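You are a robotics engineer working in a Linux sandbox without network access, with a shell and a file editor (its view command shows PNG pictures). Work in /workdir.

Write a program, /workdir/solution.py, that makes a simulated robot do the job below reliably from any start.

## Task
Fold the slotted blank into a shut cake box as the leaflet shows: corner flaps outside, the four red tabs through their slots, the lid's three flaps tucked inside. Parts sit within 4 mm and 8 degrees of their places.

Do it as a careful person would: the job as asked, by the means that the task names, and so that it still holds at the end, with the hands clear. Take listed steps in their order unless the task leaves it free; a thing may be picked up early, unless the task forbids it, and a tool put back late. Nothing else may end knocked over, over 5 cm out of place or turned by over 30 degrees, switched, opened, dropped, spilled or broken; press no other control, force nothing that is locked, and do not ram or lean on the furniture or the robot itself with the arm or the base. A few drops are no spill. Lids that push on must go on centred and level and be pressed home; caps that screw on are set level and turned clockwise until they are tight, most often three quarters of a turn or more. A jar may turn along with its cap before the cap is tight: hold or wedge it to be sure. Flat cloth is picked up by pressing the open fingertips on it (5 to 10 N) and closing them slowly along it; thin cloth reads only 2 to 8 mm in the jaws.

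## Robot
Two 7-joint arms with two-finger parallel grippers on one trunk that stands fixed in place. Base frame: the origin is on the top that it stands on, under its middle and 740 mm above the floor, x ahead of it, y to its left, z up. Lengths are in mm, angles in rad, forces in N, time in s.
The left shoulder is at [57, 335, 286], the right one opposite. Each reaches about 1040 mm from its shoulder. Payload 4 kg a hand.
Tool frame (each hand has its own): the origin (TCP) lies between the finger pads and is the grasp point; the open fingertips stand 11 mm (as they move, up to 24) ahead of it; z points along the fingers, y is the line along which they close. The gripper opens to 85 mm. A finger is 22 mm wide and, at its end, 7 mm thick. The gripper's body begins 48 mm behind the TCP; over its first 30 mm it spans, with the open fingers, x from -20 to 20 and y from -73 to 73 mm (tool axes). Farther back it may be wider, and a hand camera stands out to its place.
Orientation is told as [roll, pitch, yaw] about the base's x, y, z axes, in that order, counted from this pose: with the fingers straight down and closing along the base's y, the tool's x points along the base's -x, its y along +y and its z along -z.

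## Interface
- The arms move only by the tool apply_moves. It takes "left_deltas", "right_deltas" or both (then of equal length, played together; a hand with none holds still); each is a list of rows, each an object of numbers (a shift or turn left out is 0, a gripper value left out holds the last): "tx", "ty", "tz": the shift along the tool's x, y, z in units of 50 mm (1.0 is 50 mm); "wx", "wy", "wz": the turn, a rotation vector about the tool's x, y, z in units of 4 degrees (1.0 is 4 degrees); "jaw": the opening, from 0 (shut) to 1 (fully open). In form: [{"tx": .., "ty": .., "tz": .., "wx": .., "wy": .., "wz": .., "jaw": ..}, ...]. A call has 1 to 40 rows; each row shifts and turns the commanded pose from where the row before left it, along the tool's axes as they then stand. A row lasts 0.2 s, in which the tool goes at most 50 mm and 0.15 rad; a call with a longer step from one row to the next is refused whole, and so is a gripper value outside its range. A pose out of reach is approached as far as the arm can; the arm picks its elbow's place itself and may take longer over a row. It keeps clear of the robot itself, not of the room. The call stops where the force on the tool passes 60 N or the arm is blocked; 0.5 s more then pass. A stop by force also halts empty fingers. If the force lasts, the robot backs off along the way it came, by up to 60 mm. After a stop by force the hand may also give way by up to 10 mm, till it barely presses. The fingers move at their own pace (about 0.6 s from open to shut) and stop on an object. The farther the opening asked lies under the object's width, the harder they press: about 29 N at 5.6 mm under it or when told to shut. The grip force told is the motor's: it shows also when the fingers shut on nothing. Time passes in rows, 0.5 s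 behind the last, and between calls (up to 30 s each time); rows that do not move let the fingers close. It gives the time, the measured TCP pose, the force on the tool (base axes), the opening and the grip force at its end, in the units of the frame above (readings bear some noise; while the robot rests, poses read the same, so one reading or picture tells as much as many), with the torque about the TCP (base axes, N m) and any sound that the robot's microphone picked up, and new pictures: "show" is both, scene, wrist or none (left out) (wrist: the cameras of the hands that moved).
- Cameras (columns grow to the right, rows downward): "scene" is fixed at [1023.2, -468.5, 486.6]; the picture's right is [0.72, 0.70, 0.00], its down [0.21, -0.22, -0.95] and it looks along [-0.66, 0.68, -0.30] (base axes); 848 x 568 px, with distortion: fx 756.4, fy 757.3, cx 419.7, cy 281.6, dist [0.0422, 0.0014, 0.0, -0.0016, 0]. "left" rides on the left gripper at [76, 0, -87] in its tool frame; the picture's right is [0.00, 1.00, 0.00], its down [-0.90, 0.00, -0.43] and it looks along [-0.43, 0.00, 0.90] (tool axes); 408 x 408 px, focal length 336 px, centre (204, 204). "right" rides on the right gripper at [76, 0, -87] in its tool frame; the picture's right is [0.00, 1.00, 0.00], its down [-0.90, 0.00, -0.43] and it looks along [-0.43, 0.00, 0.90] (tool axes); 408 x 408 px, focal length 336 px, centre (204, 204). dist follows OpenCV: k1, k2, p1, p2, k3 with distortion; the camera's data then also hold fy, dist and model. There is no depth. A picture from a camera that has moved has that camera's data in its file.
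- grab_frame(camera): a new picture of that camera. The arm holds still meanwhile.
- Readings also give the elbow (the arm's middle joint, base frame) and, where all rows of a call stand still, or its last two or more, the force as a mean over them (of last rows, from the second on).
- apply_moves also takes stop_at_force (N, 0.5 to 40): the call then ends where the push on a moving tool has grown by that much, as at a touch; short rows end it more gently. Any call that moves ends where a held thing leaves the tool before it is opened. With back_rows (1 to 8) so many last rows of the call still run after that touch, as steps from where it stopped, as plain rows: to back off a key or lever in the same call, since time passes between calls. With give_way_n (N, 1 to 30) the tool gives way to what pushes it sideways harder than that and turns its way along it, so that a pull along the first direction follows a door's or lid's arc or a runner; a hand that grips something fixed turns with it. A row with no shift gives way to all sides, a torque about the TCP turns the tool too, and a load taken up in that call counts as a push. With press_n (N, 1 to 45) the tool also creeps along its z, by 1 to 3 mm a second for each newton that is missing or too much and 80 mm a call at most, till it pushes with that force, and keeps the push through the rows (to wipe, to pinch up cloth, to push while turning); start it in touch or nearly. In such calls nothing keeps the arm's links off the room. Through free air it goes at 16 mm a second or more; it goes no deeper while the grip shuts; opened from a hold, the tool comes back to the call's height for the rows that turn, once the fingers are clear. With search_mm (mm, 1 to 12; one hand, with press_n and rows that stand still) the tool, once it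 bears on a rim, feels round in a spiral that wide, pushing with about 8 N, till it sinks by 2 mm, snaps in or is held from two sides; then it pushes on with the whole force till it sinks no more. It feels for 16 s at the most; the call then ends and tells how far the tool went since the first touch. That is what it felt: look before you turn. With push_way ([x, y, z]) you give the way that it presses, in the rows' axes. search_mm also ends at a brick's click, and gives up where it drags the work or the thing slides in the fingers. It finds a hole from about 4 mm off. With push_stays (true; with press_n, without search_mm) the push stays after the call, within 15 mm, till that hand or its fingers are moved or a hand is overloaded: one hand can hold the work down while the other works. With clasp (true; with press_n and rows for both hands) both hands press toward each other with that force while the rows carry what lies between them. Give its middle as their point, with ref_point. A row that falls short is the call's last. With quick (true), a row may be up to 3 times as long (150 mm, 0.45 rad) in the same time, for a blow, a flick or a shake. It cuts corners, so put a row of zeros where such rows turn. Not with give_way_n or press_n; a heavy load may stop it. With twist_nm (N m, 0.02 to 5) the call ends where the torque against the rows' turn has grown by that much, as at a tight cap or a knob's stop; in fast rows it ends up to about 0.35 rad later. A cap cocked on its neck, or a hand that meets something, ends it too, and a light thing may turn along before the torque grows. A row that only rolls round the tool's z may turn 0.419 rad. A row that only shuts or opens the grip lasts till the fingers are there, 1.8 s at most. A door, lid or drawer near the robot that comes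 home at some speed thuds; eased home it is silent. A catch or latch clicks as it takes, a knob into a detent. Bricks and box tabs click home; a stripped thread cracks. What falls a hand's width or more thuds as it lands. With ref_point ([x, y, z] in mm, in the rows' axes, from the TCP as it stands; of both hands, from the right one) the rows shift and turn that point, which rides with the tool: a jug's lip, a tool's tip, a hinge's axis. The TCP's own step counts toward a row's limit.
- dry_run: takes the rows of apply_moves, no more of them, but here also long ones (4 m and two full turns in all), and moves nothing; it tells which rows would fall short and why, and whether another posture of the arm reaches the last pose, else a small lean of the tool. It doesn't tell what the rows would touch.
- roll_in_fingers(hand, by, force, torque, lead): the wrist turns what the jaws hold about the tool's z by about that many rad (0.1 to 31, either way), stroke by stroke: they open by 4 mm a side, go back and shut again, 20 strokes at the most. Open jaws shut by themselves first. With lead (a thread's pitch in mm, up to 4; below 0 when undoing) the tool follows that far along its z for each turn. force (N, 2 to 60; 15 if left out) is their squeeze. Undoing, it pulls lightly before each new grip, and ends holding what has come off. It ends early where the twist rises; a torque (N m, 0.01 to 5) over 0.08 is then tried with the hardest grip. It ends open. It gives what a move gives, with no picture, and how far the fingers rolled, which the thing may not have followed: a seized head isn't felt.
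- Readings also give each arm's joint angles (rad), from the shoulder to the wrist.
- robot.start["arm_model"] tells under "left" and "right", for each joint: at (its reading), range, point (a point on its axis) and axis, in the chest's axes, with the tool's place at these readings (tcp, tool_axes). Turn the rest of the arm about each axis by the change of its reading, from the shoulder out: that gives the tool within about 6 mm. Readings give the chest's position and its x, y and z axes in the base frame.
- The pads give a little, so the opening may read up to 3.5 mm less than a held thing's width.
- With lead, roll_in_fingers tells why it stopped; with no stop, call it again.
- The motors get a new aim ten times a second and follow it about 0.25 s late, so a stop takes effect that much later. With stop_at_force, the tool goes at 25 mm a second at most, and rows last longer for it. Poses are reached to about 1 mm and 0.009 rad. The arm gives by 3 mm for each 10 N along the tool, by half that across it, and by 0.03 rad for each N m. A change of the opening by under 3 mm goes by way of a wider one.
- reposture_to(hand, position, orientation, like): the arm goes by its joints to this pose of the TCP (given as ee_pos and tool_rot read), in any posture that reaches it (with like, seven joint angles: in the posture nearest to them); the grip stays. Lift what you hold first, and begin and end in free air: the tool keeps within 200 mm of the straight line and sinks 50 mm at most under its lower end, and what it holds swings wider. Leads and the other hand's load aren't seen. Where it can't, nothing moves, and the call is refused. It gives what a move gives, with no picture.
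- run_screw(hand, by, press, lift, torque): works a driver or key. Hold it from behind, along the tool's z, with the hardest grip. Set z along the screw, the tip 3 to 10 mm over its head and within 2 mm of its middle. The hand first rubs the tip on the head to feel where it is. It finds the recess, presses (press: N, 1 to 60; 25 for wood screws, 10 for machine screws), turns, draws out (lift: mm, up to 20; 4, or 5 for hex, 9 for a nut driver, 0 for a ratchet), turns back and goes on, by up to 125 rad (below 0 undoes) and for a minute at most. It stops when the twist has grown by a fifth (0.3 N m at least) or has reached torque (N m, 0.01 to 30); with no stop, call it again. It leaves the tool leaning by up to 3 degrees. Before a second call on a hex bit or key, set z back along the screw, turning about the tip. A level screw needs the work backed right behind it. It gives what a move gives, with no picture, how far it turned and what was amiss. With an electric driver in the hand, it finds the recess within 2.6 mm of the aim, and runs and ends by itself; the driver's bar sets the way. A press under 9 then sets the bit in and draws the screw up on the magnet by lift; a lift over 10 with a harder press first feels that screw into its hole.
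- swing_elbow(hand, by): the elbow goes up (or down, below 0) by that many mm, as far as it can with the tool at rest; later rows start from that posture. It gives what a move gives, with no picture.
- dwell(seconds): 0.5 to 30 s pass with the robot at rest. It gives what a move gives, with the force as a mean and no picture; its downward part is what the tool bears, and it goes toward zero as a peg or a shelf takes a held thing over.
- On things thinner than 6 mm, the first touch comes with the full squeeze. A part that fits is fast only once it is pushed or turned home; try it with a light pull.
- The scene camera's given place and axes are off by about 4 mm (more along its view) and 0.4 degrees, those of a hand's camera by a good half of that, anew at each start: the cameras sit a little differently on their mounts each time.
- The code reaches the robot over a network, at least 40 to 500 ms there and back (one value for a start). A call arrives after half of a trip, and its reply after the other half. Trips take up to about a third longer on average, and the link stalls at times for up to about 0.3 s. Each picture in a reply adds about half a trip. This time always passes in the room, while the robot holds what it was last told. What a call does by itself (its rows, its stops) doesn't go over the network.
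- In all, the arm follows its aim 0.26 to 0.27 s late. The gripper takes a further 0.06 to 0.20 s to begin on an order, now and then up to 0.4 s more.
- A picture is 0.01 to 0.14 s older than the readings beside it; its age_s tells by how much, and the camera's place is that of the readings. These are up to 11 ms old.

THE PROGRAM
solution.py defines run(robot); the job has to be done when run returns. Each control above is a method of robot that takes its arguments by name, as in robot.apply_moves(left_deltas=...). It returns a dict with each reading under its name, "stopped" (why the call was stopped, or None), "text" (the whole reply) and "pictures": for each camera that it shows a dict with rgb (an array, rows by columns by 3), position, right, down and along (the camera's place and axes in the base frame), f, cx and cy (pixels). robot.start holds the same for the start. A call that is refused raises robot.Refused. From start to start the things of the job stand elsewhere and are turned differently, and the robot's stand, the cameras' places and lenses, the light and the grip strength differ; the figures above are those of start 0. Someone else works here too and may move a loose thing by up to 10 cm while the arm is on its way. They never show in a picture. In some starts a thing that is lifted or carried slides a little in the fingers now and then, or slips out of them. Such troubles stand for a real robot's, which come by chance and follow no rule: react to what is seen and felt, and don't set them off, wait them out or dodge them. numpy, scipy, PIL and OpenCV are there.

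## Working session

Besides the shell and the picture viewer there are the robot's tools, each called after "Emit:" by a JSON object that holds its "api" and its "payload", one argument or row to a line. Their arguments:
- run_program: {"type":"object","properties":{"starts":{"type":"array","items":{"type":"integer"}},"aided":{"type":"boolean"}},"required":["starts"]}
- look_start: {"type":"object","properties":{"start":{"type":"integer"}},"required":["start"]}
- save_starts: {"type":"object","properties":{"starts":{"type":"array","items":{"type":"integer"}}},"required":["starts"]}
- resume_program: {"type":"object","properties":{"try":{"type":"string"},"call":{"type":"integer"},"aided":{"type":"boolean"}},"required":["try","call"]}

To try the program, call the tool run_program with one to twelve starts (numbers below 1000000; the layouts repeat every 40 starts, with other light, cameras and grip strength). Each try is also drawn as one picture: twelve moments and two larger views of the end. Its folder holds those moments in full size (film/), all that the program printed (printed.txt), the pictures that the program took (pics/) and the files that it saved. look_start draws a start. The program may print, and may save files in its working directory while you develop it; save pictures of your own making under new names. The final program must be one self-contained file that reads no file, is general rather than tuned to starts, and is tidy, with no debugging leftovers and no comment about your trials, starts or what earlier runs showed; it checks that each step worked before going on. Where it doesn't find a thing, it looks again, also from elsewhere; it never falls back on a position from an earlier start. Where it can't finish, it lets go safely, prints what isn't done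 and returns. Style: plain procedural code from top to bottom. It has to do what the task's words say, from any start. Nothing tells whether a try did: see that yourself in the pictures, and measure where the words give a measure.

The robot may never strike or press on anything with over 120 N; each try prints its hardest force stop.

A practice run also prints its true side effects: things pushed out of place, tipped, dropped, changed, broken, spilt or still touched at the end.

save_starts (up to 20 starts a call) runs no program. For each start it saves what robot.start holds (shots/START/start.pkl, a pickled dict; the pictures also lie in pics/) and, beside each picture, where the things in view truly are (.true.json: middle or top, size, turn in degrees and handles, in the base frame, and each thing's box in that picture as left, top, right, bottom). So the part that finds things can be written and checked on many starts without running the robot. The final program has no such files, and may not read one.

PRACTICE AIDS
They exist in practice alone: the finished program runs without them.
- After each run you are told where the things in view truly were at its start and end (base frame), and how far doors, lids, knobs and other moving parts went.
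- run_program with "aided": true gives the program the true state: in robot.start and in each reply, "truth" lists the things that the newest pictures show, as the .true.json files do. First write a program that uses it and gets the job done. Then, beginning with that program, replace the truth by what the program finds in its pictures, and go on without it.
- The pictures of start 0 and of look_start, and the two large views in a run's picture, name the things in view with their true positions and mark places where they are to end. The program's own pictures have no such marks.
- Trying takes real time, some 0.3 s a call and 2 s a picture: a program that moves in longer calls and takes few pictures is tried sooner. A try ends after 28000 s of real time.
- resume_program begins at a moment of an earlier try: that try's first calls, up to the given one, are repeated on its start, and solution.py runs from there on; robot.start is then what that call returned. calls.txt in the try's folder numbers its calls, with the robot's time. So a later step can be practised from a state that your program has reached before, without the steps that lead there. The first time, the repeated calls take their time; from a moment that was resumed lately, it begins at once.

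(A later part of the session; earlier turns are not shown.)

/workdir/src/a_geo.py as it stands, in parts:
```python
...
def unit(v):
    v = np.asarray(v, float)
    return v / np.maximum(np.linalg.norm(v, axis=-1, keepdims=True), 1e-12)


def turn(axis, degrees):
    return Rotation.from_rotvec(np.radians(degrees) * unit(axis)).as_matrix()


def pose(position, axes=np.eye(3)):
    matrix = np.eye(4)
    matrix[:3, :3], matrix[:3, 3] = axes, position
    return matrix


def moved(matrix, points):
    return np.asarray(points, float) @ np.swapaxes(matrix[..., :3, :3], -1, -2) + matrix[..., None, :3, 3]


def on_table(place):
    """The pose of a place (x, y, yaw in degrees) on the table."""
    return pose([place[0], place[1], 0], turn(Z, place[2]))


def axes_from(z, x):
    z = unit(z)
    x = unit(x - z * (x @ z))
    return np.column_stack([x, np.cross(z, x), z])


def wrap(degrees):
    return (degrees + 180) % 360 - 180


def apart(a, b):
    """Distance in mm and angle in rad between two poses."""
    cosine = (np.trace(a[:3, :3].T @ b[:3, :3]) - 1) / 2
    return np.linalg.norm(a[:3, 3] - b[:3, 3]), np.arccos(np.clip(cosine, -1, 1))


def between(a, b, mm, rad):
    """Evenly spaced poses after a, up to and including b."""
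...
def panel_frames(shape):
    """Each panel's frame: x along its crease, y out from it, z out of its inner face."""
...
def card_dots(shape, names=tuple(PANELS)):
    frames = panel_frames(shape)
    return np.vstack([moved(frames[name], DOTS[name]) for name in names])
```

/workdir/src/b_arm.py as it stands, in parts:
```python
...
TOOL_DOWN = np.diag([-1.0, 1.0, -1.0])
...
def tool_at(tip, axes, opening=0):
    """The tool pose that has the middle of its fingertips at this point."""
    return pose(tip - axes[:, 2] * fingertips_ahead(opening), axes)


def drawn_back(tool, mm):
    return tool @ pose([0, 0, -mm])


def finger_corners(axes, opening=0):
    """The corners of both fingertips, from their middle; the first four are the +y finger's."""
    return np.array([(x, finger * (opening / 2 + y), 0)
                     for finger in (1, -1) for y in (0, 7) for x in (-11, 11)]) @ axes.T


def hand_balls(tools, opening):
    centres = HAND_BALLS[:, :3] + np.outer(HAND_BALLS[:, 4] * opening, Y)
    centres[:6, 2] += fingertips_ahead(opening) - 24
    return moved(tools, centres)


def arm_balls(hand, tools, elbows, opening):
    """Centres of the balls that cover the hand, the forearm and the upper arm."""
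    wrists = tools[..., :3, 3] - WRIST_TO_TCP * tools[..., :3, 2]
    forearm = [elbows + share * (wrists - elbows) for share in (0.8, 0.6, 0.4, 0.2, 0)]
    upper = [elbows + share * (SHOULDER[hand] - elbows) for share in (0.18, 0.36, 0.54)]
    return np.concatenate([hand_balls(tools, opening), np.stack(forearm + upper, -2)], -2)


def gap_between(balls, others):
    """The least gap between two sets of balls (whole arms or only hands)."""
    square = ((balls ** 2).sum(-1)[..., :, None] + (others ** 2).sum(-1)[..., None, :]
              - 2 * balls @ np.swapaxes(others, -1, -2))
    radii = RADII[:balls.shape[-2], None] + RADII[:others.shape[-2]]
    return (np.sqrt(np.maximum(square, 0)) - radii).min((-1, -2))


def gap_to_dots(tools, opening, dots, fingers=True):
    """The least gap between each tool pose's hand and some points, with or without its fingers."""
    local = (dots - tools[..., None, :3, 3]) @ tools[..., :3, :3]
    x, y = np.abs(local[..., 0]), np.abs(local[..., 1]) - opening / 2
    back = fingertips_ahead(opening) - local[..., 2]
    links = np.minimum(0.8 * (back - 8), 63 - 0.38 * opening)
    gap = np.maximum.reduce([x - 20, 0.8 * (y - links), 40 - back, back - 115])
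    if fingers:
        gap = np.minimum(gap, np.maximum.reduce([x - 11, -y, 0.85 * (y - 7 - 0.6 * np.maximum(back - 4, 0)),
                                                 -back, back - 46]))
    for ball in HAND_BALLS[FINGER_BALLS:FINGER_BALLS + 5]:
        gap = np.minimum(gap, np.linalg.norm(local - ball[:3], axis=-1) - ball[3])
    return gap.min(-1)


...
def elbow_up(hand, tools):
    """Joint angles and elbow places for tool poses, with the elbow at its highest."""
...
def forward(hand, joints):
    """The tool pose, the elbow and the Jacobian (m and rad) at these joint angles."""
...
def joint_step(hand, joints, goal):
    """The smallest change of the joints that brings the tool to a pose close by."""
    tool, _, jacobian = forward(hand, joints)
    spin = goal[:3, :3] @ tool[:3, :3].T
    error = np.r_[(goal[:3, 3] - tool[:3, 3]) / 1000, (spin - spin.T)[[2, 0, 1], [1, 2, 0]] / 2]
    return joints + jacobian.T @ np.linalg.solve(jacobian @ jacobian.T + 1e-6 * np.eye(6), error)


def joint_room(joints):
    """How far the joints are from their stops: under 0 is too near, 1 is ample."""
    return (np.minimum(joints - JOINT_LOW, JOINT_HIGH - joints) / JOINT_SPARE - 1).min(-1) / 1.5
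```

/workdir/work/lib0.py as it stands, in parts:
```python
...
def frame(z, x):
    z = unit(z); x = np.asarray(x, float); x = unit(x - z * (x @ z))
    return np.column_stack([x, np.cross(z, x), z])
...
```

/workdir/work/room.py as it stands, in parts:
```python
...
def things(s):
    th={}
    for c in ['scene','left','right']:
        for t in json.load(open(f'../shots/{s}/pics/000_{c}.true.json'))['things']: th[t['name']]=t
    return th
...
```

```bash
cd /workdir/src; cat > c_room.py <<'EOF'
# ---------------------------------------------------------------- the room

CELL = 10.0
GRID_LOW, GRID_SIZE = np.array([-350.0, -750.0, 0.0]), np.array([106, 151, 80])
GRID = GRID_LOW + CELL * np.stack(np.indices(GRID_SIZE, dtype='f4'), -1)
ROOM = {}


def gap_to_stand(points):
    """Distance to the robot's mast, its foot and the two arm bases."""
    x, y, z = points[..., 0], points[..., 1], points[..., 2]
    foot = np.maximum(np.hypot(x, y) - 55, z - 75)
    plate = np.maximum.reduce([np.abs(x + 20) - 92, np.abs(y) - 32, np.abs(z - 85) - 35])
    pole = np.hypot(x + 0.27 * np.maximum(z - 110, 0), y) - 22
    bases = np.maximum(np.hypot(x - 60, np.abs(y) - 330) - 48, z - 335)
    return np.minimum.reduce([foot, plate, pole, bases])


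def set_room(filled, table):
    """Keeps distance maps for the cells that things fill and for the table's top."""
    ROOM['things'] = (ndimage.distance_transform_edt(~filled) * CELL - CELL / 2).astype('f4')
    ROOM['all'] = np.minimum(ROOM['things'], gap_to_stand(GRID)).astype('f4')
    ROOM['table'] = (ndimage.distance_transform_edt(table) - ndimage.distance_transform_edt(~table))[..., None] * CELL


def room_map(name, points):
    cells = np.clip(np.rint((points - GRID_LOW) / CELL).astype(int), 0, np.array(ROOM[name].shape) - 1)
    return ROOM[name][cells[..., 0], cells[..., 1], cells[..., 2]]


def air_room(balls):
    """How free an arm's balls are of the room: under 0 is too near, 1 is ample."""
    gaps = room_map('all', balls) - RADII
    gaps[..., FINGER_BALLS:] = np.minimum(gaps[..., FINGER_BALLS:], balls[..., FINGER_BALLS:, 2] - RADII[FINGER_BALLS:])
    return (gaps.min(-1) - 4) / 25


def card_room(dots, rests, grounds):
    """How free the card is of other things, and how well the table bears it, at these poses."""
    dots = moved(grounds, dots)
    return np.minimum.reduce([(room_map('things', dots).min(-1) - 4) / 20,
                              (room_map('table', moved(grounds, rests)).min(-1) - 4) / 15,
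                              1 + np.clip(gap_to_stand(dots).min(-1) - 10, -60, 0) / 80])


EOF
cat > d_move.py <<'EOF'
# ---------------------------------------------------------------- moving

FAST, STEADY, SLOW = 45.0, 12.0, 4.0
ARM = {hand: {} for hand in HANDS}
BOX = {'place': None, 'shape': dict(FLAT)}
PARK = {hand: pose([310, -250 * SIDES[hand], 340], turn(Z, 180 + 18 * SIDES[hand]) @ TOOL_DOWN) for hand in HANDS}


def take_readings(reply):
    for hand in HANDS:
        axes = Rotation.from_euler('xyz', reply[f'{hand}_tool_rot']).as_matrix() @ TOOL_DOWN
        ARM[hand].update(measured=pose(reply[f'{hand}_ee_pos'], axes), joints=np.array(reply[f'{hand}_joint angles']),
                         elbow=np.array(reply[f'{hand}_elbow']), force=np.array(reply[f'{hand}_wrist_force']),
                         gap=reply[f'{hand}_opening'])
    return reply


def standing_balls(hand):
    return arm_balls(hand, ARM[hand]['measured'], ARM[hand]['elbow'], ARM[hand]['opening'])


def play(robot, hand, path, **options):
    """Runs a path of (tool pose, opening, mm a row) steps and returns what the robot said."""
    arm, rows, said = ARM[hand], [], ''
    for goal, opening, pace in path:
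        for tool in between(arm['tool'], goal, pace, min(0.14, pace / 90)):
            step = np.linalg.inv(arm['tool']) @ tool
            values = np.r_[step[:3, 3] / 50, Rotation.from_matrix(step[:3, :3]).as_rotvec(degrees=True) / 4]
            rows.append(dict(zip(('tx', 'ty', 'tz', 'wx', 'wy', 'wz'), values.tolist())))
            if opening != arm['opening']:
                rows[-1]['jaw'] = opening / FULLY_OPEN
            arm.update(tool=tool, opening=opening)
    for first in range(0, len(rows), 40):
        reply = take_readings(robot.apply_moves(**{f'{hand}_deltas': rows[first:first + 40]}, **options))
        said += reply['text']
        if reply['stopped'] or 'out of reach' in reply['text']:
            arm.update(tool=arm['measured'], opening=arm['gap'])
            raise RuntimeError(f"the {hand} hand was stopped: {reply['stopped'] or 'out of reach'}")
    return said


def trace(hand, joints, start, path, other=None, dots=None):
    """Follows a path as the arm would. Returns the least room on the way, and the last joint angles."""
    tools, elbows, rooms = [start], [forward(hand, joints)[1]], []
    for goal, _, _ in path:
        for tool in between(tools[-1], goal, 22, 0.09):
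            before, joints = joints, joint_step(hand, joint_step(hand, joints, tool), tool)
            rooms.append(joint_room(joints))
            if np.abs(joints - before).max() > 0.6 or rooms[-1] < min(0, joint_room(before)):
                return -1, joints
            tools.append(tool)
            elbows.append(forward(hand, joints)[1])
    opening = max(step[1] for step in path)
    balls = arm_balls(hand, np.array(tools), np.array(elbows), opening)
    rooms = np.minimum(np.r_[1, np.maximum(rooms, 0.01)], air_room(balls))
    if other is not None:
        rooms = np.minimum(rooms, (gap_between(balls, other) - 2) / 20)
    if dots is not None:
        rooms = np.minimum(rooms, (gap_to_dots(np.array(tools), opening, dots) - 6) / 15)
    # An arm that starts somewhere tight may leave, as long as it gets no tighter.
    tight = np.argmax(rooms > 0) if rooms[-1] > 0 else 0
    return (rooms[tight:].min() if rooms[:tight + 1].min() > rooms[0] - 0.2 else -1), joints


def lean_and_roll(tool):
    """Splits a tool's axes into a lean from the vertical (a rotation vector) and a roll in degrees."""
    axis = np.cross(Z, -tool[:3, 2])
    lean = unit(axis) * np.arctan2(np.linalg.norm(axis), -tool[2, 2])
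    upright = Rotation.from_rotvec(-lean).as_matrix() @ tool[:3, :3] @ TOOL_DOWN
    return lean, np.degrees(np.arctan2(upright[1, 0], upright[0, 0]))


def routes(start, goal, opening):
    """Paths through the air between two poses, the shorter ones first."""
    (lean0, roll0), (lean1, roll1) = lean_and_roll(start), lean_and_roll(goal)
    short = wrap(roll1 - roll0)
    for rise, outward in ((0, 0), (70, 0), (70, 80), (160, 0), (0, 110), (160, 130), (240, 50), (100, -70)):
        for roll in (short, short - 360 * np.sign(short)):
            path = []
            for share in np.linspace(0, 1, 9)[1:]:
                bulge = np.sin(np.pi * share) ** 0.5 if share < 1 else 0
                position = start[:3, 3] + share * (goal[:3, 3] - start[:3, 3]) + bulge * (rise * Z + outward * X)
                lean = Rotation.from_rotvec(lean0 + share * (lean1 - lean0)).as_matrix()
                path.append(pose(position, lean @ turn(Z, roll0 + share * roll) @ TOOL_DOWN))
            if not rise and not outward and apart(start, goal)[1] < 0.6 and roll == short:
                path = [goal]
            yield [(tool, opening, FAST) for tool in path]


def find_route(hand, goal, opening):
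    """A clear path from where the hand is that ends in the usual posture, or None."""
    dots = None if BOX['place'] is None else moved(on_table(BOX['place']), card_dots(BOX['shape']))
    other, wanted = standing_balls(OTHER[hand]), elbow_up(hand, goal)[0]
    for path in routes(ARM[hand]['tool'], goal, opening):
        room, joints = trace(hand, ARM[hand]['joints'], ARM[hand]['tool'], path, other, dots)
        if room > 0 and abs(joints[4] + joints[6] - wanted[4] - wanted[6]) < 2 and abs(joints[4]) < 2.6:
            return path
    return None


def raise_elbow(robot, hand):
    highest = elbow_up(hand, ARM[hand]['tool'])[1]
    if np.linalg.norm(ARM[hand]['elbow'] - highest) > 50:
        take_readings(robot.swing_elbow(hand=hand, by=float(highest[2] - ARM[hand]['elbow'][2] + 5)))


def reposture(robot, hand, tool):
    angles = Rotation.from_matrix(tool[:3, :3] @ TOOL_DOWN).as_euler('xyz')
    take_readings(robot.reposture_to(hand=hand, position=tool[:3, 3].tolist(), orientation=angles.tolist(),
                                     like=elbow_up(hand, tool)[0].tolist()))
    ARM[hand]['tool'] = tool if apart(tool, ARM[hand]['measured'])[0] < 5 else ARM[hand]['measured']


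def park(robot, hand):
    """Takes a hand up and out of the way, into the usual posture."""
    if apart(ARM[hand]['tool'], PARK[hand])[0] > 1:
        path = find_route(hand, PARK[hand], ARM[hand]['opening'])
        if path is None:
            lifted = pose(max(0, PARK[hand][2, 3] - ARM[hand]['tool'][2, 3]) * Z) @ ARM[hand]['tool']
            play(robot, hand, [(lifted, ARM[hand]['opening'], FAST)])
        else:
            play(robot, hand, path)
            raise_elbow(robot, hand)
    if np.abs(ARM[hand]['joints'] - elbow_up(hand, PARK[hand])[0]).max() > 0.8 or apart(ARM[hand]['tool'], PARK[hand])[0] > 1:
        reposture(robot, hand, PARK[hand])


def travel(robot, hand, goal, opening):
    """Takes a hand through the air to a pose, by way of its parking place if need be."""
    path = find_route(hand, goal, opening)
    if path is None:
        park(robot, hand)
        path = find_route(hand, goal, opening)
    if path is None:
        raise RuntimeError(f'no clear way for the {hand} hand')
    play(robot, hand, path)
    raise_elbow(robot, hand)


EOF
cat > e_ways.py <<'EOF'
# ---------------------------------------------------------------- ways to touch the card
#
# A way is one manner of doing a stroke, in the blank's frame: its path from a pose in the air,
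# and its score. A job lists the ways for the hand that works and for the hand that holds.

def make_way(path, keys, shapes, touched, cost=0.0, leave=()):
    """Scores a path by how clear its key steps stay of the card, which then has these shapes."""
    tools = np.array([path[index][0] for index in keys])
    others = [name for name in PANELS if name not in touched]
    gap = min(min(gap_to_dots(tool, path[index][1], shape_dots(shape, others)),
                  gap_to_dots(tool, path[index][1], shape_dots(shape, touched), False))
              for index, tool, shape in zip(keys, tools, shapes))
    opening = max(step[1] for step in path)
    over_table = (hand_balls(tools, opening)[:, 4:, 2] - HAND_BALLS[4:, 3]).min()
    return {'path': path, 'leave': list(leave), 'keys': np.array([path[0][0], *tools]), 'opening': opening,
            'room': min((gap - 2.5) / 4, (over_table - 2) / 6), 'cost': cost}


KNOWN_DOTS = {}


def shape_dots(shape, names):
    key = (tuple(shape.values()), tuple(names))
    if key not in KNOWN_DOTS:
        if len(KNOWN_DOTS) > 400:
            KNOWN_DOTS.clear()
        KNOWN_DOTS[key] = card_dots(shape, names)
    return KNOWN_DOTS[key]


def entry(tool, opening):
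    """The steps that bring the fingers to a pose along their own line, from the air."""
    return [(drawn_back(tool, 100), opening, FAST), (drawn_back(tool, 22), opening, FAST), (tool, opening, 7.0)]


def leaning(out, along, back, aside, flip):
    """Tool axes with a finger's narrow side toward a crease, the wrist leaning back from it and aside."""
    back, aside = np.radians([back, aside])
    up = (Z * np.cos(back) + out * np.sin(back)) * np.cos(aside) + along * np.sin(aside)
    return axes_from(-up, flip * (out * np.cos(back) - Z * np.sin(back)))


def pushing(axes, lead, frame, at, length, depth, squeeze):
    """The shut hand against a panel's outer face, its tip this far past the panel's free edge."""
    along, out, inner, start = frame[:3].T
    up, corners = -axes[:, 2], finger_corners(axes)
    edge = start + at * along + length * out - inner
    if up @ inner > 0:
        tip = edge - depth * up - (11 - squeeze) * lead
    else:
        aside = up @ along
        tip = edge - depth * (aside * along + np.sqrt(1 - aside ** 2) * out) - 11 * lead
        tip -= inner * (((tip + corners - edge) @ inner).max() - squeeze)
    return tool_at(tip + up * max(0, 0.5 - (tip + corners)[:, 2].min()) / up[2], axes)


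def fold_arc(shape, panel, axes, lead, at, length, goal, depths, squeeze):
    """Tool poses that carry a panel from where it is to a goal angle, with the angle at each."""
    first = shape[panel]
    angles = np.linspace(first, goal, int(abs(goal - first) / 6) + 2)
    return angles, [pushing(axes, lead, panel_frames({**shape, panel: angle})[panel], at, length,
                            np.interp(angle, [45, 85], depths), np.interp(angle, [25, 50, goal - 15, goal], squeeze))
                    for angle in angles]


def fold_ways(shape, panel, spots, length, goal, rest, depths, backs, asides=(-32, -16, 0, 16, 32),
              squeeze=(1.5, 0, 0, 0), touched=(), linger=0):
    """Ways to fold a panel that lies on the table over to a goal angle and let it spring back to rest."""
    along, out = panel_frames({**shape, panel: 0})[panel][:3, :2].T
    ways = []
    for at, back, aside, flip in itertools.product(spots, backs, asides, (1, -1)):
        axes = leaning(out, along, back, aside, flip)
        lead = -flip * axes[:, 0]
        angles, arc = fold_arc(shape, panel, axes, lead, at, length, goal, depths, squeeze)
        pace = np.clip(length / 7, 2, 8)
        path = entry(pose(-5 * unit(lead * [1, 1, 0])) @ arc[0], 0) + [(arc[0], 0, 2.5)]
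        path += [(tool, 0, pace) for tool in arc[1:] + [arc[-1]] * linger]
        home = [tool for angle, tool in zip(angles, arc) if angle > rest - 14][::-2][1:] or [arc[-1]]
        away = pose(-5 * lead) @ home[-1]
        path += [(tool, 0, 25.0) for tool in home] + [(away, 0, STEADY), (drawn_back(away, 100), 0, FAST)]
        keys = np.linspace(0, len(arc) - 1, 5).astype(int)
        ways.append(make_way(path, keys + 3, [{**shape, panel: angles[key]} for key in keys], [panel, *touched],
                             0.004 * (abs(back - backs[0]) + abs(aside) / 2)))
    return ways


def tab_ways(shape, corner):
    """Ways to wipe a tab over on to its corner flap with a level sweep of the fingertips."""
    tab, flap, end = f'{corner} tab', f'{corner} corner flap', corner.split()[0]
    root = moved(panel_frames(shape)[tab], [[19.8, 0, 0]])[0]
    out, ways = np.sign(root[0]) * X, []
    for back, aside, flip in itertools.product((0, -10), (-32, -16, 0, 16, 32), (1, -1)):
        axes = leaning(out, Y, back, aside, flip)
        corners = finger_corners(axes)
        lowest = corners[np.argmin(corners[:, 2] + 0.01 * corners @ out)]
        shift = np.array([(corners @ out).min() * out[0], lowest[1] * min(1, abs(aside) / 30), lowest[2]])
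        sweep = [(17, root[2] - 0.5), (-1, root[2] - 0.5), (-6, root[2] * 0.4 + 3.5), (-12, 4.0), (-1, 24)]
        tools = [tool_at(root * [1, 1, 0] + reach * out + height * Z - shift, axes) for reach, height in sweep]
        path = entry(tools[0], 0) + [(tool, 0, 3.0) for tool in tools[1:4]]
        path += [(tools[4], 0, 7.0), (drawn_back(tools[4], 90), 0, FAST)]
        ways.append(make_way(path, [2, 5], [shape] * 2, [tab, flap, f'{end} wall'], 0.004 * (abs(back) + abs(aside) / 2)))
    return ways


def wrap_ways(shape, side):
    """Ways to stand the front wall up and roll its corner flap round with the jaws astride the corner."""
    sign, flap, opening = SIDES[side], f'front {side} corner flap', 30
    touched = ['front wall', flap, f'front {side} tab', f'{side} wall']
    upright, ways = {**shape, 'front wall': 90}, []
    for back, aside, flip in itertools.product((0, 10, 20), (0, 12, 24, 34), (1, -1)):
        axes = leaning(-Y, sign * X, back, aside, flip)
        angles, arc = fold_arc(shape, 'front wall', axes, -flip * axes[:, 0], 51 * sign, 66, 90, (7, 16), (1.5, 0, 0, 0))
        path = entry(pose(-5 * Y) @ arc[0], 0) + [(tool, 0, 2.5 if tool is arc[0] else 8.0) for tool in arc]
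        raised = len(path) - 1
        for roll in (0, 0, 10, 20, 30, 38, 44, 49, 53, 53):
            rolled = turn(Z, roll * sign) @ axes
            corners = finger_corners(rolled, opening).reshape(2, 4, 3)
            on_wall, on_flap = corners if rolled[0, 1] * sign < 0 else corners[::-1]
            anchor = np.array([51 * sign, -62, 50]) - on_wall[np.argmax(on_wall @ [0.001 * sign, 1, 0.0005])]
            anchor[0] += sign * max(0, 70.5 - ((anchor + on_flap)[:, 0] * sign).min()) * (roll > 30)
            path.append((tool_at(anchor, rolled, opening), opening, 4.0))
        wrapped = len(path) - 1
        away = pose([14 * sign, -14, 0]) @ path[-1][0]
        path += [(away, opening, STEADY), (drawn_back(away, 90), opening, FAST)]
        ways.append(make_way(path, [3, (3 + raised) // 2, raised + 1, wrapped],
                             [shape, {**shape, 'front wall': angles[(len(angles) - 1) // 2]}, upright, {**upright, flap: 90}],
                             touched, 0.004 * (abs(back) + abs(aside - 18) / 2)))
    return ways


def press_ways(shapes, panel, spots):
    """Ways to hold the blank down by pressing the shut fingertips on a panel that lies flat."""
    others = np.vstack([shape_dots(shape, [name for name in PANELS if name != panel]) for shape in shapes])
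    others = np.unique(others[others[:, 2] > 4].round(), axis=0)
    tilts = [(0, 0)] + list(itertools.product((18, 36), range(0, 360, 45)))
    ways = []
    for (lean, toward), roll in itertools.product(tilts, range(0, 360, 45)):
        if lean and roll % 90:
            continue
        axes = turn(Z, toward) @ turn(Y, lean) @ turn(Z, roll) @ TOOL_DOWN
        corners = finger_corners(axes)
        lowest = corners[corners[:, 2] < corners[:, 2].min() + 0.1].mean(0)
        tools = np.array([tool_at(np.array([*spot, -1.8]) - lowest, axes) for spot in spots])
        for tool, gap in zip(tools, gap_to_dots(tools, 0, others)):
            path = entry(pose(6 * Z) @ tool, 0) + [(tool, 0, 3.0)]
            ways.append({'path': path, 'leave': [(path[2][0], 0, STEADY), path[0]], 'keys': np.array([path[0][0], tool]),
                         'opening': 0, 'room': (gap - 5) / 6, 'cost': 0.002 * lean})
    return ways


def pinch_ways(shape, sides, tipped=None):
    """Ways to pinch a standing side wall and, if asked, to tip the tray about the back crease with it."""
    ways, opening = [], 26
    tips = [shape['tipped']] if tipped is None else np.linspace(shape['tipped'], tipped, 10)
    shapes = [{**shape, 'tipped': tip, 'back wall': max(tip, shape['back wall'])} for tip in tips]
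    for side, at, lean, flip in itertools.product(sides, (-30, -5, 20, 40), range(-60, 61, 15), (1, -1)):
        wall = f'{side} wall'
        axes = turn(X, lean) @ axes_from(-Z, flip * Y)
        grip = tool_at(np.array([69 * SIDES[side], at, 66.3]) + axes[:, 2] * 27, axes)
        tools = [panel_frames(step)['base'] @ grip for step in shapes]
        if max(tools[0][2, 2], tools[-1][2, 2]) > -0.45:
            continue
        path = entry(tools[0], opening) + [(tools[0], 0, SLOW)] * 2 + [(tool, 0, 9.0) for tool in tools[1:]]
        leave = [(tools[-1], opening, SLOW)] * 2 + [(drawn_back(tools[-1], 30), opening, STEADY),
                                                    (drawn_back(tools[-1], 100), opening, FAST)]
        keys = sorted({0, len(tools) // 2, len(tools) - 1})
        steps = path[:3] + [(tools[key], opening, SLOW) for key in keys] + leave[-1:]
        way = make_way(steps, range(3, len(steps)), [shapes[key] for key in keys] + shapes[-1:], [wall],
                       0.002 * np.degrees(np.arccos(-max(tools[0][2, 2], tools[-1][2, 2]))))
        ways.append({**way, 'path': path, 'leave': leave, 'keys': way['keys'][[0, -1, *range(1, len(keys) + 1)]]})
    return ways


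EOF
cat > f_jobs.py <<'EOF'
# ---------------------------------------------------------------- the jobs

BASE_SPOTS = [(x, y) for x in (-42, 0, 42) for y in (-38, 0, 38)]
LID_SPOTS = [(x, y) for x in (-44, 0, 44) for y in (165, 195, 226)]
BASE_RESTS = [(x, y, 0) for x in (-50, 50) for y in (-45, 45)]
BACK_RESTS = [(x, y, 0) for x in (-60, 60) for y in (45, 120)]
LID_RESTS = BACK_RESTS + [(x, 240, 0) for x in (-60, 60)]


def make_job(shape, changes, work, hold, rests):
    """A job with its usable ways, the card's shape after it, and the gaps between its two hands."""
    after = {**shape, **changes}
    work, hold = ([way for way in ways if way['room'] > 0] for ways in (work, hold))
    job = {'work': work, 'hold': hold, 'after': after, 'rests': np.array(rests, float),
           'dots': np.vstack([card_dots(shape), card_dots(after)])[::3]}
    if work and hold:
        holding = np.array([hand_balls(way['keys'][-1], way['path'][-1][1]) for way in hold], 'f4')
        job['pairs'] = np.array([(np.min([gap_between(holding, hand_balls(tool, way['opening']).astype('f4'))
                                          for tool in way['keys']], 0) - 4) / 20 for way in work])
    return job


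def swept(shape, panel, goal):
    return [{**shape, panel: angle} for angle in np.linspace(shape[panel], goal, 5)]


def side_wall_job(shape, side):
    wall = f'{side} wall'
    work = fold_ways(shape, wall, (-38, 0, 38), 66.3, 160, 90, (9, 11), (0, 10, 20, -10))
    return make_job(shape, {wall: 90}, work, press_ways(swept(shape, wall, 160), 'base', BASE_SPOTS), BASE_RESTS)


def tab_job(shape, corner):
    rests = BASE_RESTS + [(85 * SIDES[corner.split()[1]], -80 if 'front' in corner else 80, 0)]
    return make_job(shape, {f'{corner} tab': 87}, tab_ways(shape, corner), press_ways([shape], 'base', BASE_SPOTS), rests)


def loosen_flap_job(shape, side):
    flap = f'back {side} corner flap'
    work = fold_ways(shape, flap, (36,), 30, 100, 52, (6, 8), (0, -8, 6), touched=[f'back {side} tab', 'back wall'])
    return make_job(shape, {flap: 52}, work, press_ways([shape], 'base', BASE_SPOTS), BASE_RESTS + BACK_RESTS)


def front_corner_job(shape, side):
    changes = {'front wall': 90, f'front {side} corner flap': 88}
    hold = press_ways(swept(shape, 'front wall', 90), 'base', BASE_SPOTS)
    return make_job(shape, changes, wrap_ways(shape, side), hold, BASE_RESTS)


def back_corner_job(shape, side):
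    """The tray is tipped on to its back wall, so that the table holds that wall square."""
    flap, tipped = f'back {side} corner flap', {**shape, 'tipped': 90, 'back wall': 90}
    work = fold_ways(tipped, flap, (36,), 30, 90, 100, (10, 12), (32, 24, 42), squeeze=(0, 0, 0, 1.5), linger=2,
                     touched=[f'back {side} tab', f'{side} wall', 'back wall'])
    if shape['tipped']:
        hold, rests = press_ways([shape], 'lid', LID_SPOTS), LID_RESTS[:4] + [(0, 230, 0)]
    else:
        hold, rests = pinch_ways(shape, SIDES, 90), BACK_RESTS + [(0, -10, 0)]
    return make_job(shape, {'tipped': 90, 'back wall': 90, flap: 88}, work, hold, rests)


def lid_flap_job(shape, flap):
    if flap == 'tuck flap':
        work = fold_ways(shape, flap, (-35, 0, 35), 19, 166, 92, (5, 5), (0, -8))
    else:
        work = fold_ways(shape, flap, (62,), 60, 166, 92, (9, 14), (0, 10, 20, -10))
    return make_job(shape, {flap: 93}, work, press_ways(swept(shape, flap, 166), 'lid', LID_SPOTS), LID_RESTS)


def set_down_job(shape, _):
    return make_job(shape, {'tipped': 0}, [], pinch_ways(shape, SIDES, 0), BASE_RESTS + BACK_RESTS[:1] + BACK_RESTS[2:3])


STEPS = ([(side_wall_job, list(SIDES)),
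          (tab_job, [f'{end} {side}' for end in ('front', 'back') for side in SIDES]),
          (loosen_flap_job, list(SIDES)), (front_corner_job, list(SIDES)), (back_corner_job, list(SIDES)),
          (lid_flap_job, ['left dust flap', 'right dust flap', 'tuck flap']), (set_down_job, ['tray'])])


EOF
cat > g_plan.py <<'EOF'
# ---------------------------------------------------------------- planning

def way_rooms(hand, ways, grounds):
    """The room that each way leaves this arm with the blank at each pose, and where its wrist is then."""
    tools = grounds[:, None, None] @ np.array([way['keys'] for way in ways])
    joints, elbows = elbow_up(hand, tools)
    rooms = joint_room(joints).min(-1)
    rooms[np.ptp(joints[..., 4] + joints[..., 6], axis=-1) > 3.5] = -1
    usable = rooms > 0
    balls = arm_balls(hand, tools[usable], elbows[usable], max(way['opening'] for way in ways))
    rooms[usable] = np.minimum(rooms[usable], air_room(balls).min(-1))
    return np.minimum(rooms, [way['room'] for way in ways]), tools[:, :, -1, :3, 3] - WRIST_TO_TCP * tools[:, :, -1, :3, 2]


def worth(rooms):
    return np.where(rooms > 0, np.sqrt(np.clip(rooms, 0, 1)) + 0.5, -1)


def score_tables(job, grounds):
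    """For each pose of the blank, scores by working hand, working way and holding way."""
    work, hold = job['work'], job['hold']
    costs = np.array([way['cost'] for way in work] or [0])[:, None] + ([way['cost'] for way in hold] or [0])
    works = {hand: way_rooms(hand, work, grounds) for hand in HANDS if work}
    holds = {hand: way_rooms(hand, hold, grounds) for hand in HANDS if hold}
    for index, card in enumerate(card_room(job['dots'], job['rests'], grounds)):
        tables = []
        for worker in HANDS:
            rooms = np.full(costs.shape, card)
            if work:
                rooms = np.minimum(rooms, works[worker][0][index][:, None])
            if hold:
                rooms = np.minimum(rooms, holds[OTHER[worker]][0][index])
            if work and hold:
                spread = works[worker][1][index][:, None] - holds[OTHER[worker]][1][index]
                uncrossed = (-SIDES[worker] * spread[..., 1] + 0.4 * np.abs(spread[..., 0]) - 60) / 80
                rooms = np.minimum.reduce([rooms, job['pairs'], uncrossed])
            tables.append(worth(rooms) - costs)
        yield np.array(tables)


def place_scores(job, places):
    """The best score that a job can have with the blank at each of these places."""
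    grounds = np.array([on_table(place) for place in places])
    scores = np.full(len(places), -1.0)
    usable = np.flatnonzero(card_room(job['dots'], job['rests'], grounds) > 0) if job['work'] or job['hold'] else []
    for first in range(0, len(usable), 40):
        chunk = usable[first:first + 40]
        scores[chunk] = [table.max() for table in score_tables(job, grounds[chunk])]
    return scores


def placed(path, ground):
    return [(ground @ tool, opening, pace) for tool, opening, pace in path]


def try_way(hand, way, ground, other=None):
    """Follows a way from the usual posture. Returns the arm's balls at its end, or None if it is too tight."""
    path = placed(way['path'], ground)
    room, joints = trace(hand, elbow_up(hand, path[0][0])[0], path[0][0], path[1:], other)
    if room <= 0 or way['leave'] and trace(hand, joints, path[-1][0], placed(way['leave'], ground))[0] <= 0:
        return None
    return arm_balls(hand, path[-1][0], forward(hand, joints)[1], path[-1][1])


def plan_job(job, place):
    """The best plan (working hand, working way, holding way, score) that survives being followed, or None."""
    if not job['work'] and not job['hold']:
        return None
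    ground = on_table(place)
    scores = next(score_tables(job, ground[None]))
    for _ in range(30):
        hand, work, hold = np.unravel_index(np.argmax(scores), scores.shape)
        if scores[hand, work, hold] <= 0:
            break
        worker = HANDS[hand]
        working, holding = (ways[index] if ways else None for ways, index in ((job['work'], work), (job['hold'], hold)))
        held = holding and try_way(OTHER[worker], holding, ground)
        if holding and held is None:
            scores[hand, :, hold] = -1
        elif working and try_way(worker, working, ground, held) is None:
            scores[hand, work] -= 0.05 if try_way(worker, working, ground) is not None else 2
            scores[hand, :, hold] -= 0.05
            scores[hand, work, hold] = -1
        else:
            return worker, working, holding, scores[hand, work, hold]
    return None


EOF
cat > dev_room.py <<'EOF'
def true_room(things, table=None):
    filled = np.zeros(GRID_SIZE, bool)
    for t in things:
        if 'leaflet' in t['name']:
            L = (GRID - [t['centre'][0], t['centre'][1], 0]) @ turn(Z, t['yaw'])
            filled |= (np.abs(L[..., 0]) < 212) & (np.abs(L[..., 1]) < 100) & (L[..., 2] < np.clip((L[..., 1] + 100) * 2.4, 10, 268))
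        if 't-shirt' in t['name']:
            filled |= (np.hypot(GRID[..., 0] - t['centre'][0], GRID[..., 1] - t['centre'][1]) < 115) & (GRID[..., 2] < 150)
    filled |= (np.abs(GRID[..., 1]) > 540) | (GRID[..., 0] > 580) | (GRID[..., 0] + GRID[..., 1] > 800)
    set_room(filled, GRID[:, :, 0, 0] < (table or 600))


EOF
cat > t_plan.py <<'EOF'
import sys,time,json
for f in 'a_geo b_arm c_room d_move e_ways f_jobs g_plan dev_room'.split(): exec(open(f+'.py').read())
sys.path.insert(0,'../work');from room import things
EDGE={0:300,8:390,13:300,14:200,15:250,16:300,23:300,25:300,29:300,32:300,34:300,37:300,39:300}
jobs=[];shape=dict(FLAT)
for make,args in STEPS:
    for a in args:
        t=time.time();j=make(shape,a);shape=j['after'];jobs.append((make.__name__[:8]+' '+a,j))
        print(jobs[-1][0],len(j['work']),len(j['hold']),'pairs ok %.2f'%((j['pairs']>0).mean() if 'pairs' in j else 0),'%.1fs'%(time.time()-t))
places=np.array(list(itertools.product(range(100,401,50),range(-150,151,50),range(0,360,30))),float)
for s in map(int,sys.argv[1:]):
    true_room(things(s).values(),EDGE.get(s));t=time.time()
    S=np.array([place_scores(j,places) for n,j in jobs])
    print('start',s,'%.0fs'%(time.time()-t),'feasible places per job',(S>0).sum(1),'good',(S>1.1).sum(1))
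    for i in np.argsort(-(S>0.7).sum(0)-S.clip(0).mean(0))[:5]: print(places[i],' '.join('%.1f'%v if v>0 else ' - ' for v in S[:,i]))
EOF
python3 t_plan.py 19
```

```text
side_wal left 120 171 pairs ok 0.32 1.7s
side_wal right 120 25 pairs ok 0.24 1.4s
tab_job front left 12 166 pairs ok 0.51 0.1s
tab_job front right 12 166 pairs ok 0.51 0.1s
tab_job back left 12 166 pairs ok 0.52 0.1s
tab_job back right 12 166 pairs ok 0.52 0.1s
loosen_f left 18 166 pairs ok 0.64 0.4s
loosen_f right 18 166 pairs ok 0.64 0.4s
front_co left 24 95 pairs ok 0.51 0.4s
front_co right 24 95 pairs ok 0.49 0.2s
back_cor left 22 0 pairs ok 0.00 0.4s
back_cor right 22 310 pairs ok 0.88 0.4s
lid_flap left dust flap 16 146 pairs ok 0.13 0.6s
lid_flap right dust flap 16 50 pairs ok 0.01 0.6s
lid_flap tuck flap 47 27 pairs ok 0.01 0.8s
set_down tray 0 0 pairs ok 0.00 0.4s
start 19 15s feasible places per job [273 241 246 252 240 246 203 198 170 245 267 210  73  15  71   0] good [114  31 109 114 106 117 101 111  68 132 141 113  28   1   0   0]
[200.  50. 270.] 1.4 1.2 1.2 1.2 1.5 1.5 1.5 1.5  -  1.2 1.3 1.4 0.7  -   -   - 
[350.  50.  30.] 1.3 0.9 1.5  -  1.5 1.3 1.3 1.4 0.7 1.2 1.4  -  0.8  -  0.8  - 
[300.  50. 150.] 1.4 1.1 1.3 1.2 0.9 1.3 1.4 1.3 1.2 1.4 0.7  -   -   -  0.7  - 
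[150.   0. 270.] 1.1 1.0 1.1 1.1 1.2 1.2 1.2 1.2  -   -  1.5 1.4 0.9  -  0.8  - 
[100.   0. 270.] 0.9  -  0.8 0.8 1.0 1.0 1.0 1.0  -   -  1.3 1.4 1.3 1.0 0.8  - 
```

```bash
cd /workdir/src; python3 - <<'EOF'
import re
s=open('b_arm.py').read()
s=s.replace("""    gap = np.maximum.reduce([x - 20, 0.8 * (y - links), 40 - back, back - 115])
""","""    gap = np.maximum.reduce([x - 20, 0.8 * (y - links), 40 - back, back - 115, np.minimum(6 - y, 66 - back)])
""")
open('b_arm.py','w').write(s)
s=open('e_ways.py').read()
a=s.index('def press_ways');b=s.index('def pinch_ways')
s=s[:a]+'''def press_ways(shapes, panel, spots, cost=0.0):
    """Ways to hold the blank down by pressing the shut fingertips on these spots of a level panel."""
    others = np.vstack([shape_dots(shape, [name for name in PANELS if name != panel]) for shape in shapes])
    others = np.unique(others[others[:, 2] > spots[0][2] + 2].round(), axis=0)
    tilts = [(0, 0)] + list(itertools.product((18, 36), range(0, 360, 45)))
    ways = []
    for (lean, toward), roll in itertools.product(tilts, range(0, 360, 45)):
        if lean and roll % 90:
            continue
        axes = turn(Z, toward) @ turn(Y, lean) @ turn(Z, roll) @ TOOL_DOWN
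        corners = finger_corners(axes)
        lowest = corners[corners[:, 2] < corners[:, 2].min() + 0.1].mean(0)
        tools = np.array([tool_at(spot - lowest - PRESS_MM * Z, axes) for spot in spots])
        for tool, gap in zip(tools, gap_to_dots(tools, 0, np.vstack([others, -999 * Z]))):
            path = entry(pose((PRESS_MM + 2) * Z) @ tool, 0) + [(tool, 0, 3.0)]
            ways.append({'path': path, 'leave': [(path[2][0], 0, STEADY), path[0]], 'keys': np.array([path[0][0], tool]),
                         'opening': 0, 'room': (gap - 4) / 6, 'cost': cost + 0.002 * lean})
    return ways


'''+s[b:]
s=s.replace("KNOWN_DOTS = {}\n","KNOWN_DOTS = {}\nPRESS_MM = 4.0\n")
open('e_ways.py','w').write(s)
s=open('f_jobs.py').read()
s=s.replace("""BASE_SPOTS = [(x, y) for x in (-42, 0, 42) for y in (-38, 0, 38)]
LID_SPOTS = [(x, y) for x in (-44, 0, 44) for y in (165, 195, 226)]
""","""BASE_SPOTS = [(x, y, 2) for x in (-32, 0, 32) for y in (-38, 0, 38)]
BACK_SPOTS = [(x, 100, 2) for x in (-40, 0, 40)]
LID_SPOTS = [(x, y, 2) for x in (-38, 0, 38) for y in (190, 226)]
ROOF_SPOTS = [(x, 88, 124) for x in (-45, 0, 45)]
""")
s=s.replace("""    return make_job(shape, {wall: 90}, work, press_ways(swept(shape, wall, 160), 'base', BASE_SPOTS), BASE_RESTS)""",
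"""    shapes = swept(shape, wall, 160)
    hold = press_ways(shapes, 'base', BASE_SPOTS) + press_ways(shapes, 'back wall', BACK_SPOTS, 0.15)
    return make_job(shape, {wall: 90}, work, hold, BASE_RESTS + [(0, 100, 0)])""")
s=s.replace("""        hold, rests = press_ways([shape], 'lid', LID_SPOTS), LID_RESTS[:4] + [(0, 230, 0)]""",
"""        hold, rests = press_ways([shape], 'front wall', ROOF_SPOTS), BACK_RESTS""")
s=s.replace("""    return make_job(shape, {flap: 93}, work, press_ways(swept(shape, flap, 166), 'lid', LID_SPOTS), LID_RESTS)""",
"""    shapes = swept(shape, flap, 166)
    hold = press_ways(shapes, 'lid', LID_SPOTS) + press_ways(shapes, 'front wall', ROOF_SPOTS, 0.1)
    return make_job(shape, {flap: 93}, work, hold, LID_RESTS)""")
open('f_jobs.py','w').write(s)
EOF
python3 t_plan.py 19 14 28 9
```

```text
side_wal left 120 325 pairs ok 0.37 1.6s
side_wal right 120 163 pairs ok 0.44 1.3s
tab_job front left 12 222 pairs ok 0.50 0.1s
tab_job front right 12 222 pairs ok 0.50 0.1s
tab_job back left 12 222 pairs ok 0.51 0.1s
tab_job back right 12 222 pairs ok 0.51 0.1s
loosen_f left 18 222 pairs ok 0.63 0.3s
loosen_f right 18 222 pairs ok 0.63 0.3s
front_co left 24 125 pairs ok 0.49 0.3s
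front_co right 24 125 pairs ok 0.47 0.2s
back_cor left 22 16 pairs ok 0.68 0.5s
back_cor right 22 216 pairs ok 0.90 0.2s
lid_flap left dust flap 16 336 pairs ok 0.60 0.5s
lid_flap right dust flap 16 296 pairs ok 0.65 0.5s
lid_flap tuck flap 47 255 pairs ok 0.70 0.7s
set_down tray 0 14 pairs ok 0.00 0.3s
start 19 19s feasible places per job [278 273 244 249 239 245 202 197 173 248  16 249 139 141 345  35] good [115 119 118 121 116 123 109 115  76 141   0 129  73  79 219   2]
[300.   0.  30.] 1.0 1.0 1.0 1.0 1.0 1.0 1.0 1.0 1.2 1.4  -  0.9 1.1  -  1.0 0.9
[300. 100. 150.] 1.4 1.4 1.2 1.2 1.5 1.5 1.4 1.4 1.2 1.5  -  1.0 0.9  -  1.3  - 
[200.   0. 300.] 1.3 1.3  -  1.3 1.3 1.4 1.4 1.4  -  1.4 0.8 0.7 1.4 1.2 1.1 0.8
[200. 100. 270.] 1.4 1.4 0.7 1.2 1.5 1.5 1.5 1.5 1.3 1.2  -  1.5 0.9 1.1  -   - 
[250. 150. 210.] 1.3 1.2 1.4 1.4 1.3 1.5 1.2 1.4  -  1.2  -  1.3 1.0 1.3 0.7  - 
start 14 4s feasible places per job [67 61 38 38 38 38 15 15 29 36  3 58 18 16 71  7] good [ 6  8  7  7  5  5  1  2  3  4  0 14  2  3 19  0]
[100. 100.  90.] 0.9 0.8 1.0 0.9  -  0.9  -  1.0 1.0 0.8  -   -   -  1.0 1.1 0.7
[ 100. -100.   90.] 0.8 0.9 0.9 1.0 0.9  -  0.9  -  0.8 1.0  -   -  1.0  -  1.1 0.7
[100. -50.  90.] 0.9 0.7 1.0 1.1 1.0  -  1.0  -   -   -   -   -  0.7  -  0.9 0.7
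[ 100. -150.  120.] 1.2  -   -  1.1  -  0.9  -  1.4 1.0  -   -  1.0  -  1.3 1.2  - 
[100. 150.  90.] 1.2 1.2 1.2 1.3  -   -   -  0.8 1.0  -   -   -   -  1.0 1.2  - 
start 28 6s feasible places per job [ 56  63  47  56  46  55  23  34  24  60   1  94  29  37 170   4] good [ 7 10  8  9  2  7  2  5  1  6  0 16  3  5 69  0]
[100. 100.  90.] 0.9 0.8 1.0 0.9  -  0.9  -  1.0 1.0 0.8  -   -   -  1.0 1.1 0.7
[150. 100.  60.] 0.8 1.1 1.3 0.7  -  1.2  -   -  1.2 1.1  -  1.2 0.9  -  1.1  - 
[200. 100.  90.] 1.0 1.0 1.0 1.0 1.0  -   -  1.0  -  0.9  -   -   -  1.0 1.0  - 
[150. 150. 330.] 1.4 1.3 1.2 1.4  -  0.9  -  0.8  -  1.4  -   -   -   -  0.8  - 
[100. 150.  60.]  -  1.2 1.1 1.3 0.9  -  1.3  -   -  1.0  -   -  1.3  -  1.2  - 
start 9 6s feasible places per job [ 80  64  71  61  66  53  45  36  33  75   2  96  57  37 195  12] good [11 10 14 15 12  5 13  8  3 10  0 21 15  7 95  1]
[ 150. -150.  210.] 1.3 1.3 1.4 1.2 1.4  -  1.4  -  1.3 1.4  -   -  1.3  -  1.3 0.7
[ 100. -100.   90.] 0.8 0.9 0.9 1.0 0.9  -  0.9  -  0.8 1.0  -   -  1.0  -  1.1 0.7
[ 150. -100.  210.] 1.1 1.1 1.3  -  0.9 1.0 1.1  -  1.2  -   -   -  1.3  -  1.3 1.1
[100. -50. 210.] 0.8 0.8 0.9  -  1.0 1.0 1.0  -   -   -  0.9 1.3 0.9  -  1.2  - 
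[150. -50. 210.] 0.9 0.8 1.0  -  0.8 0.9 1.0  -   -   -  0.8 0.9  -   -  1.3 1.3
```

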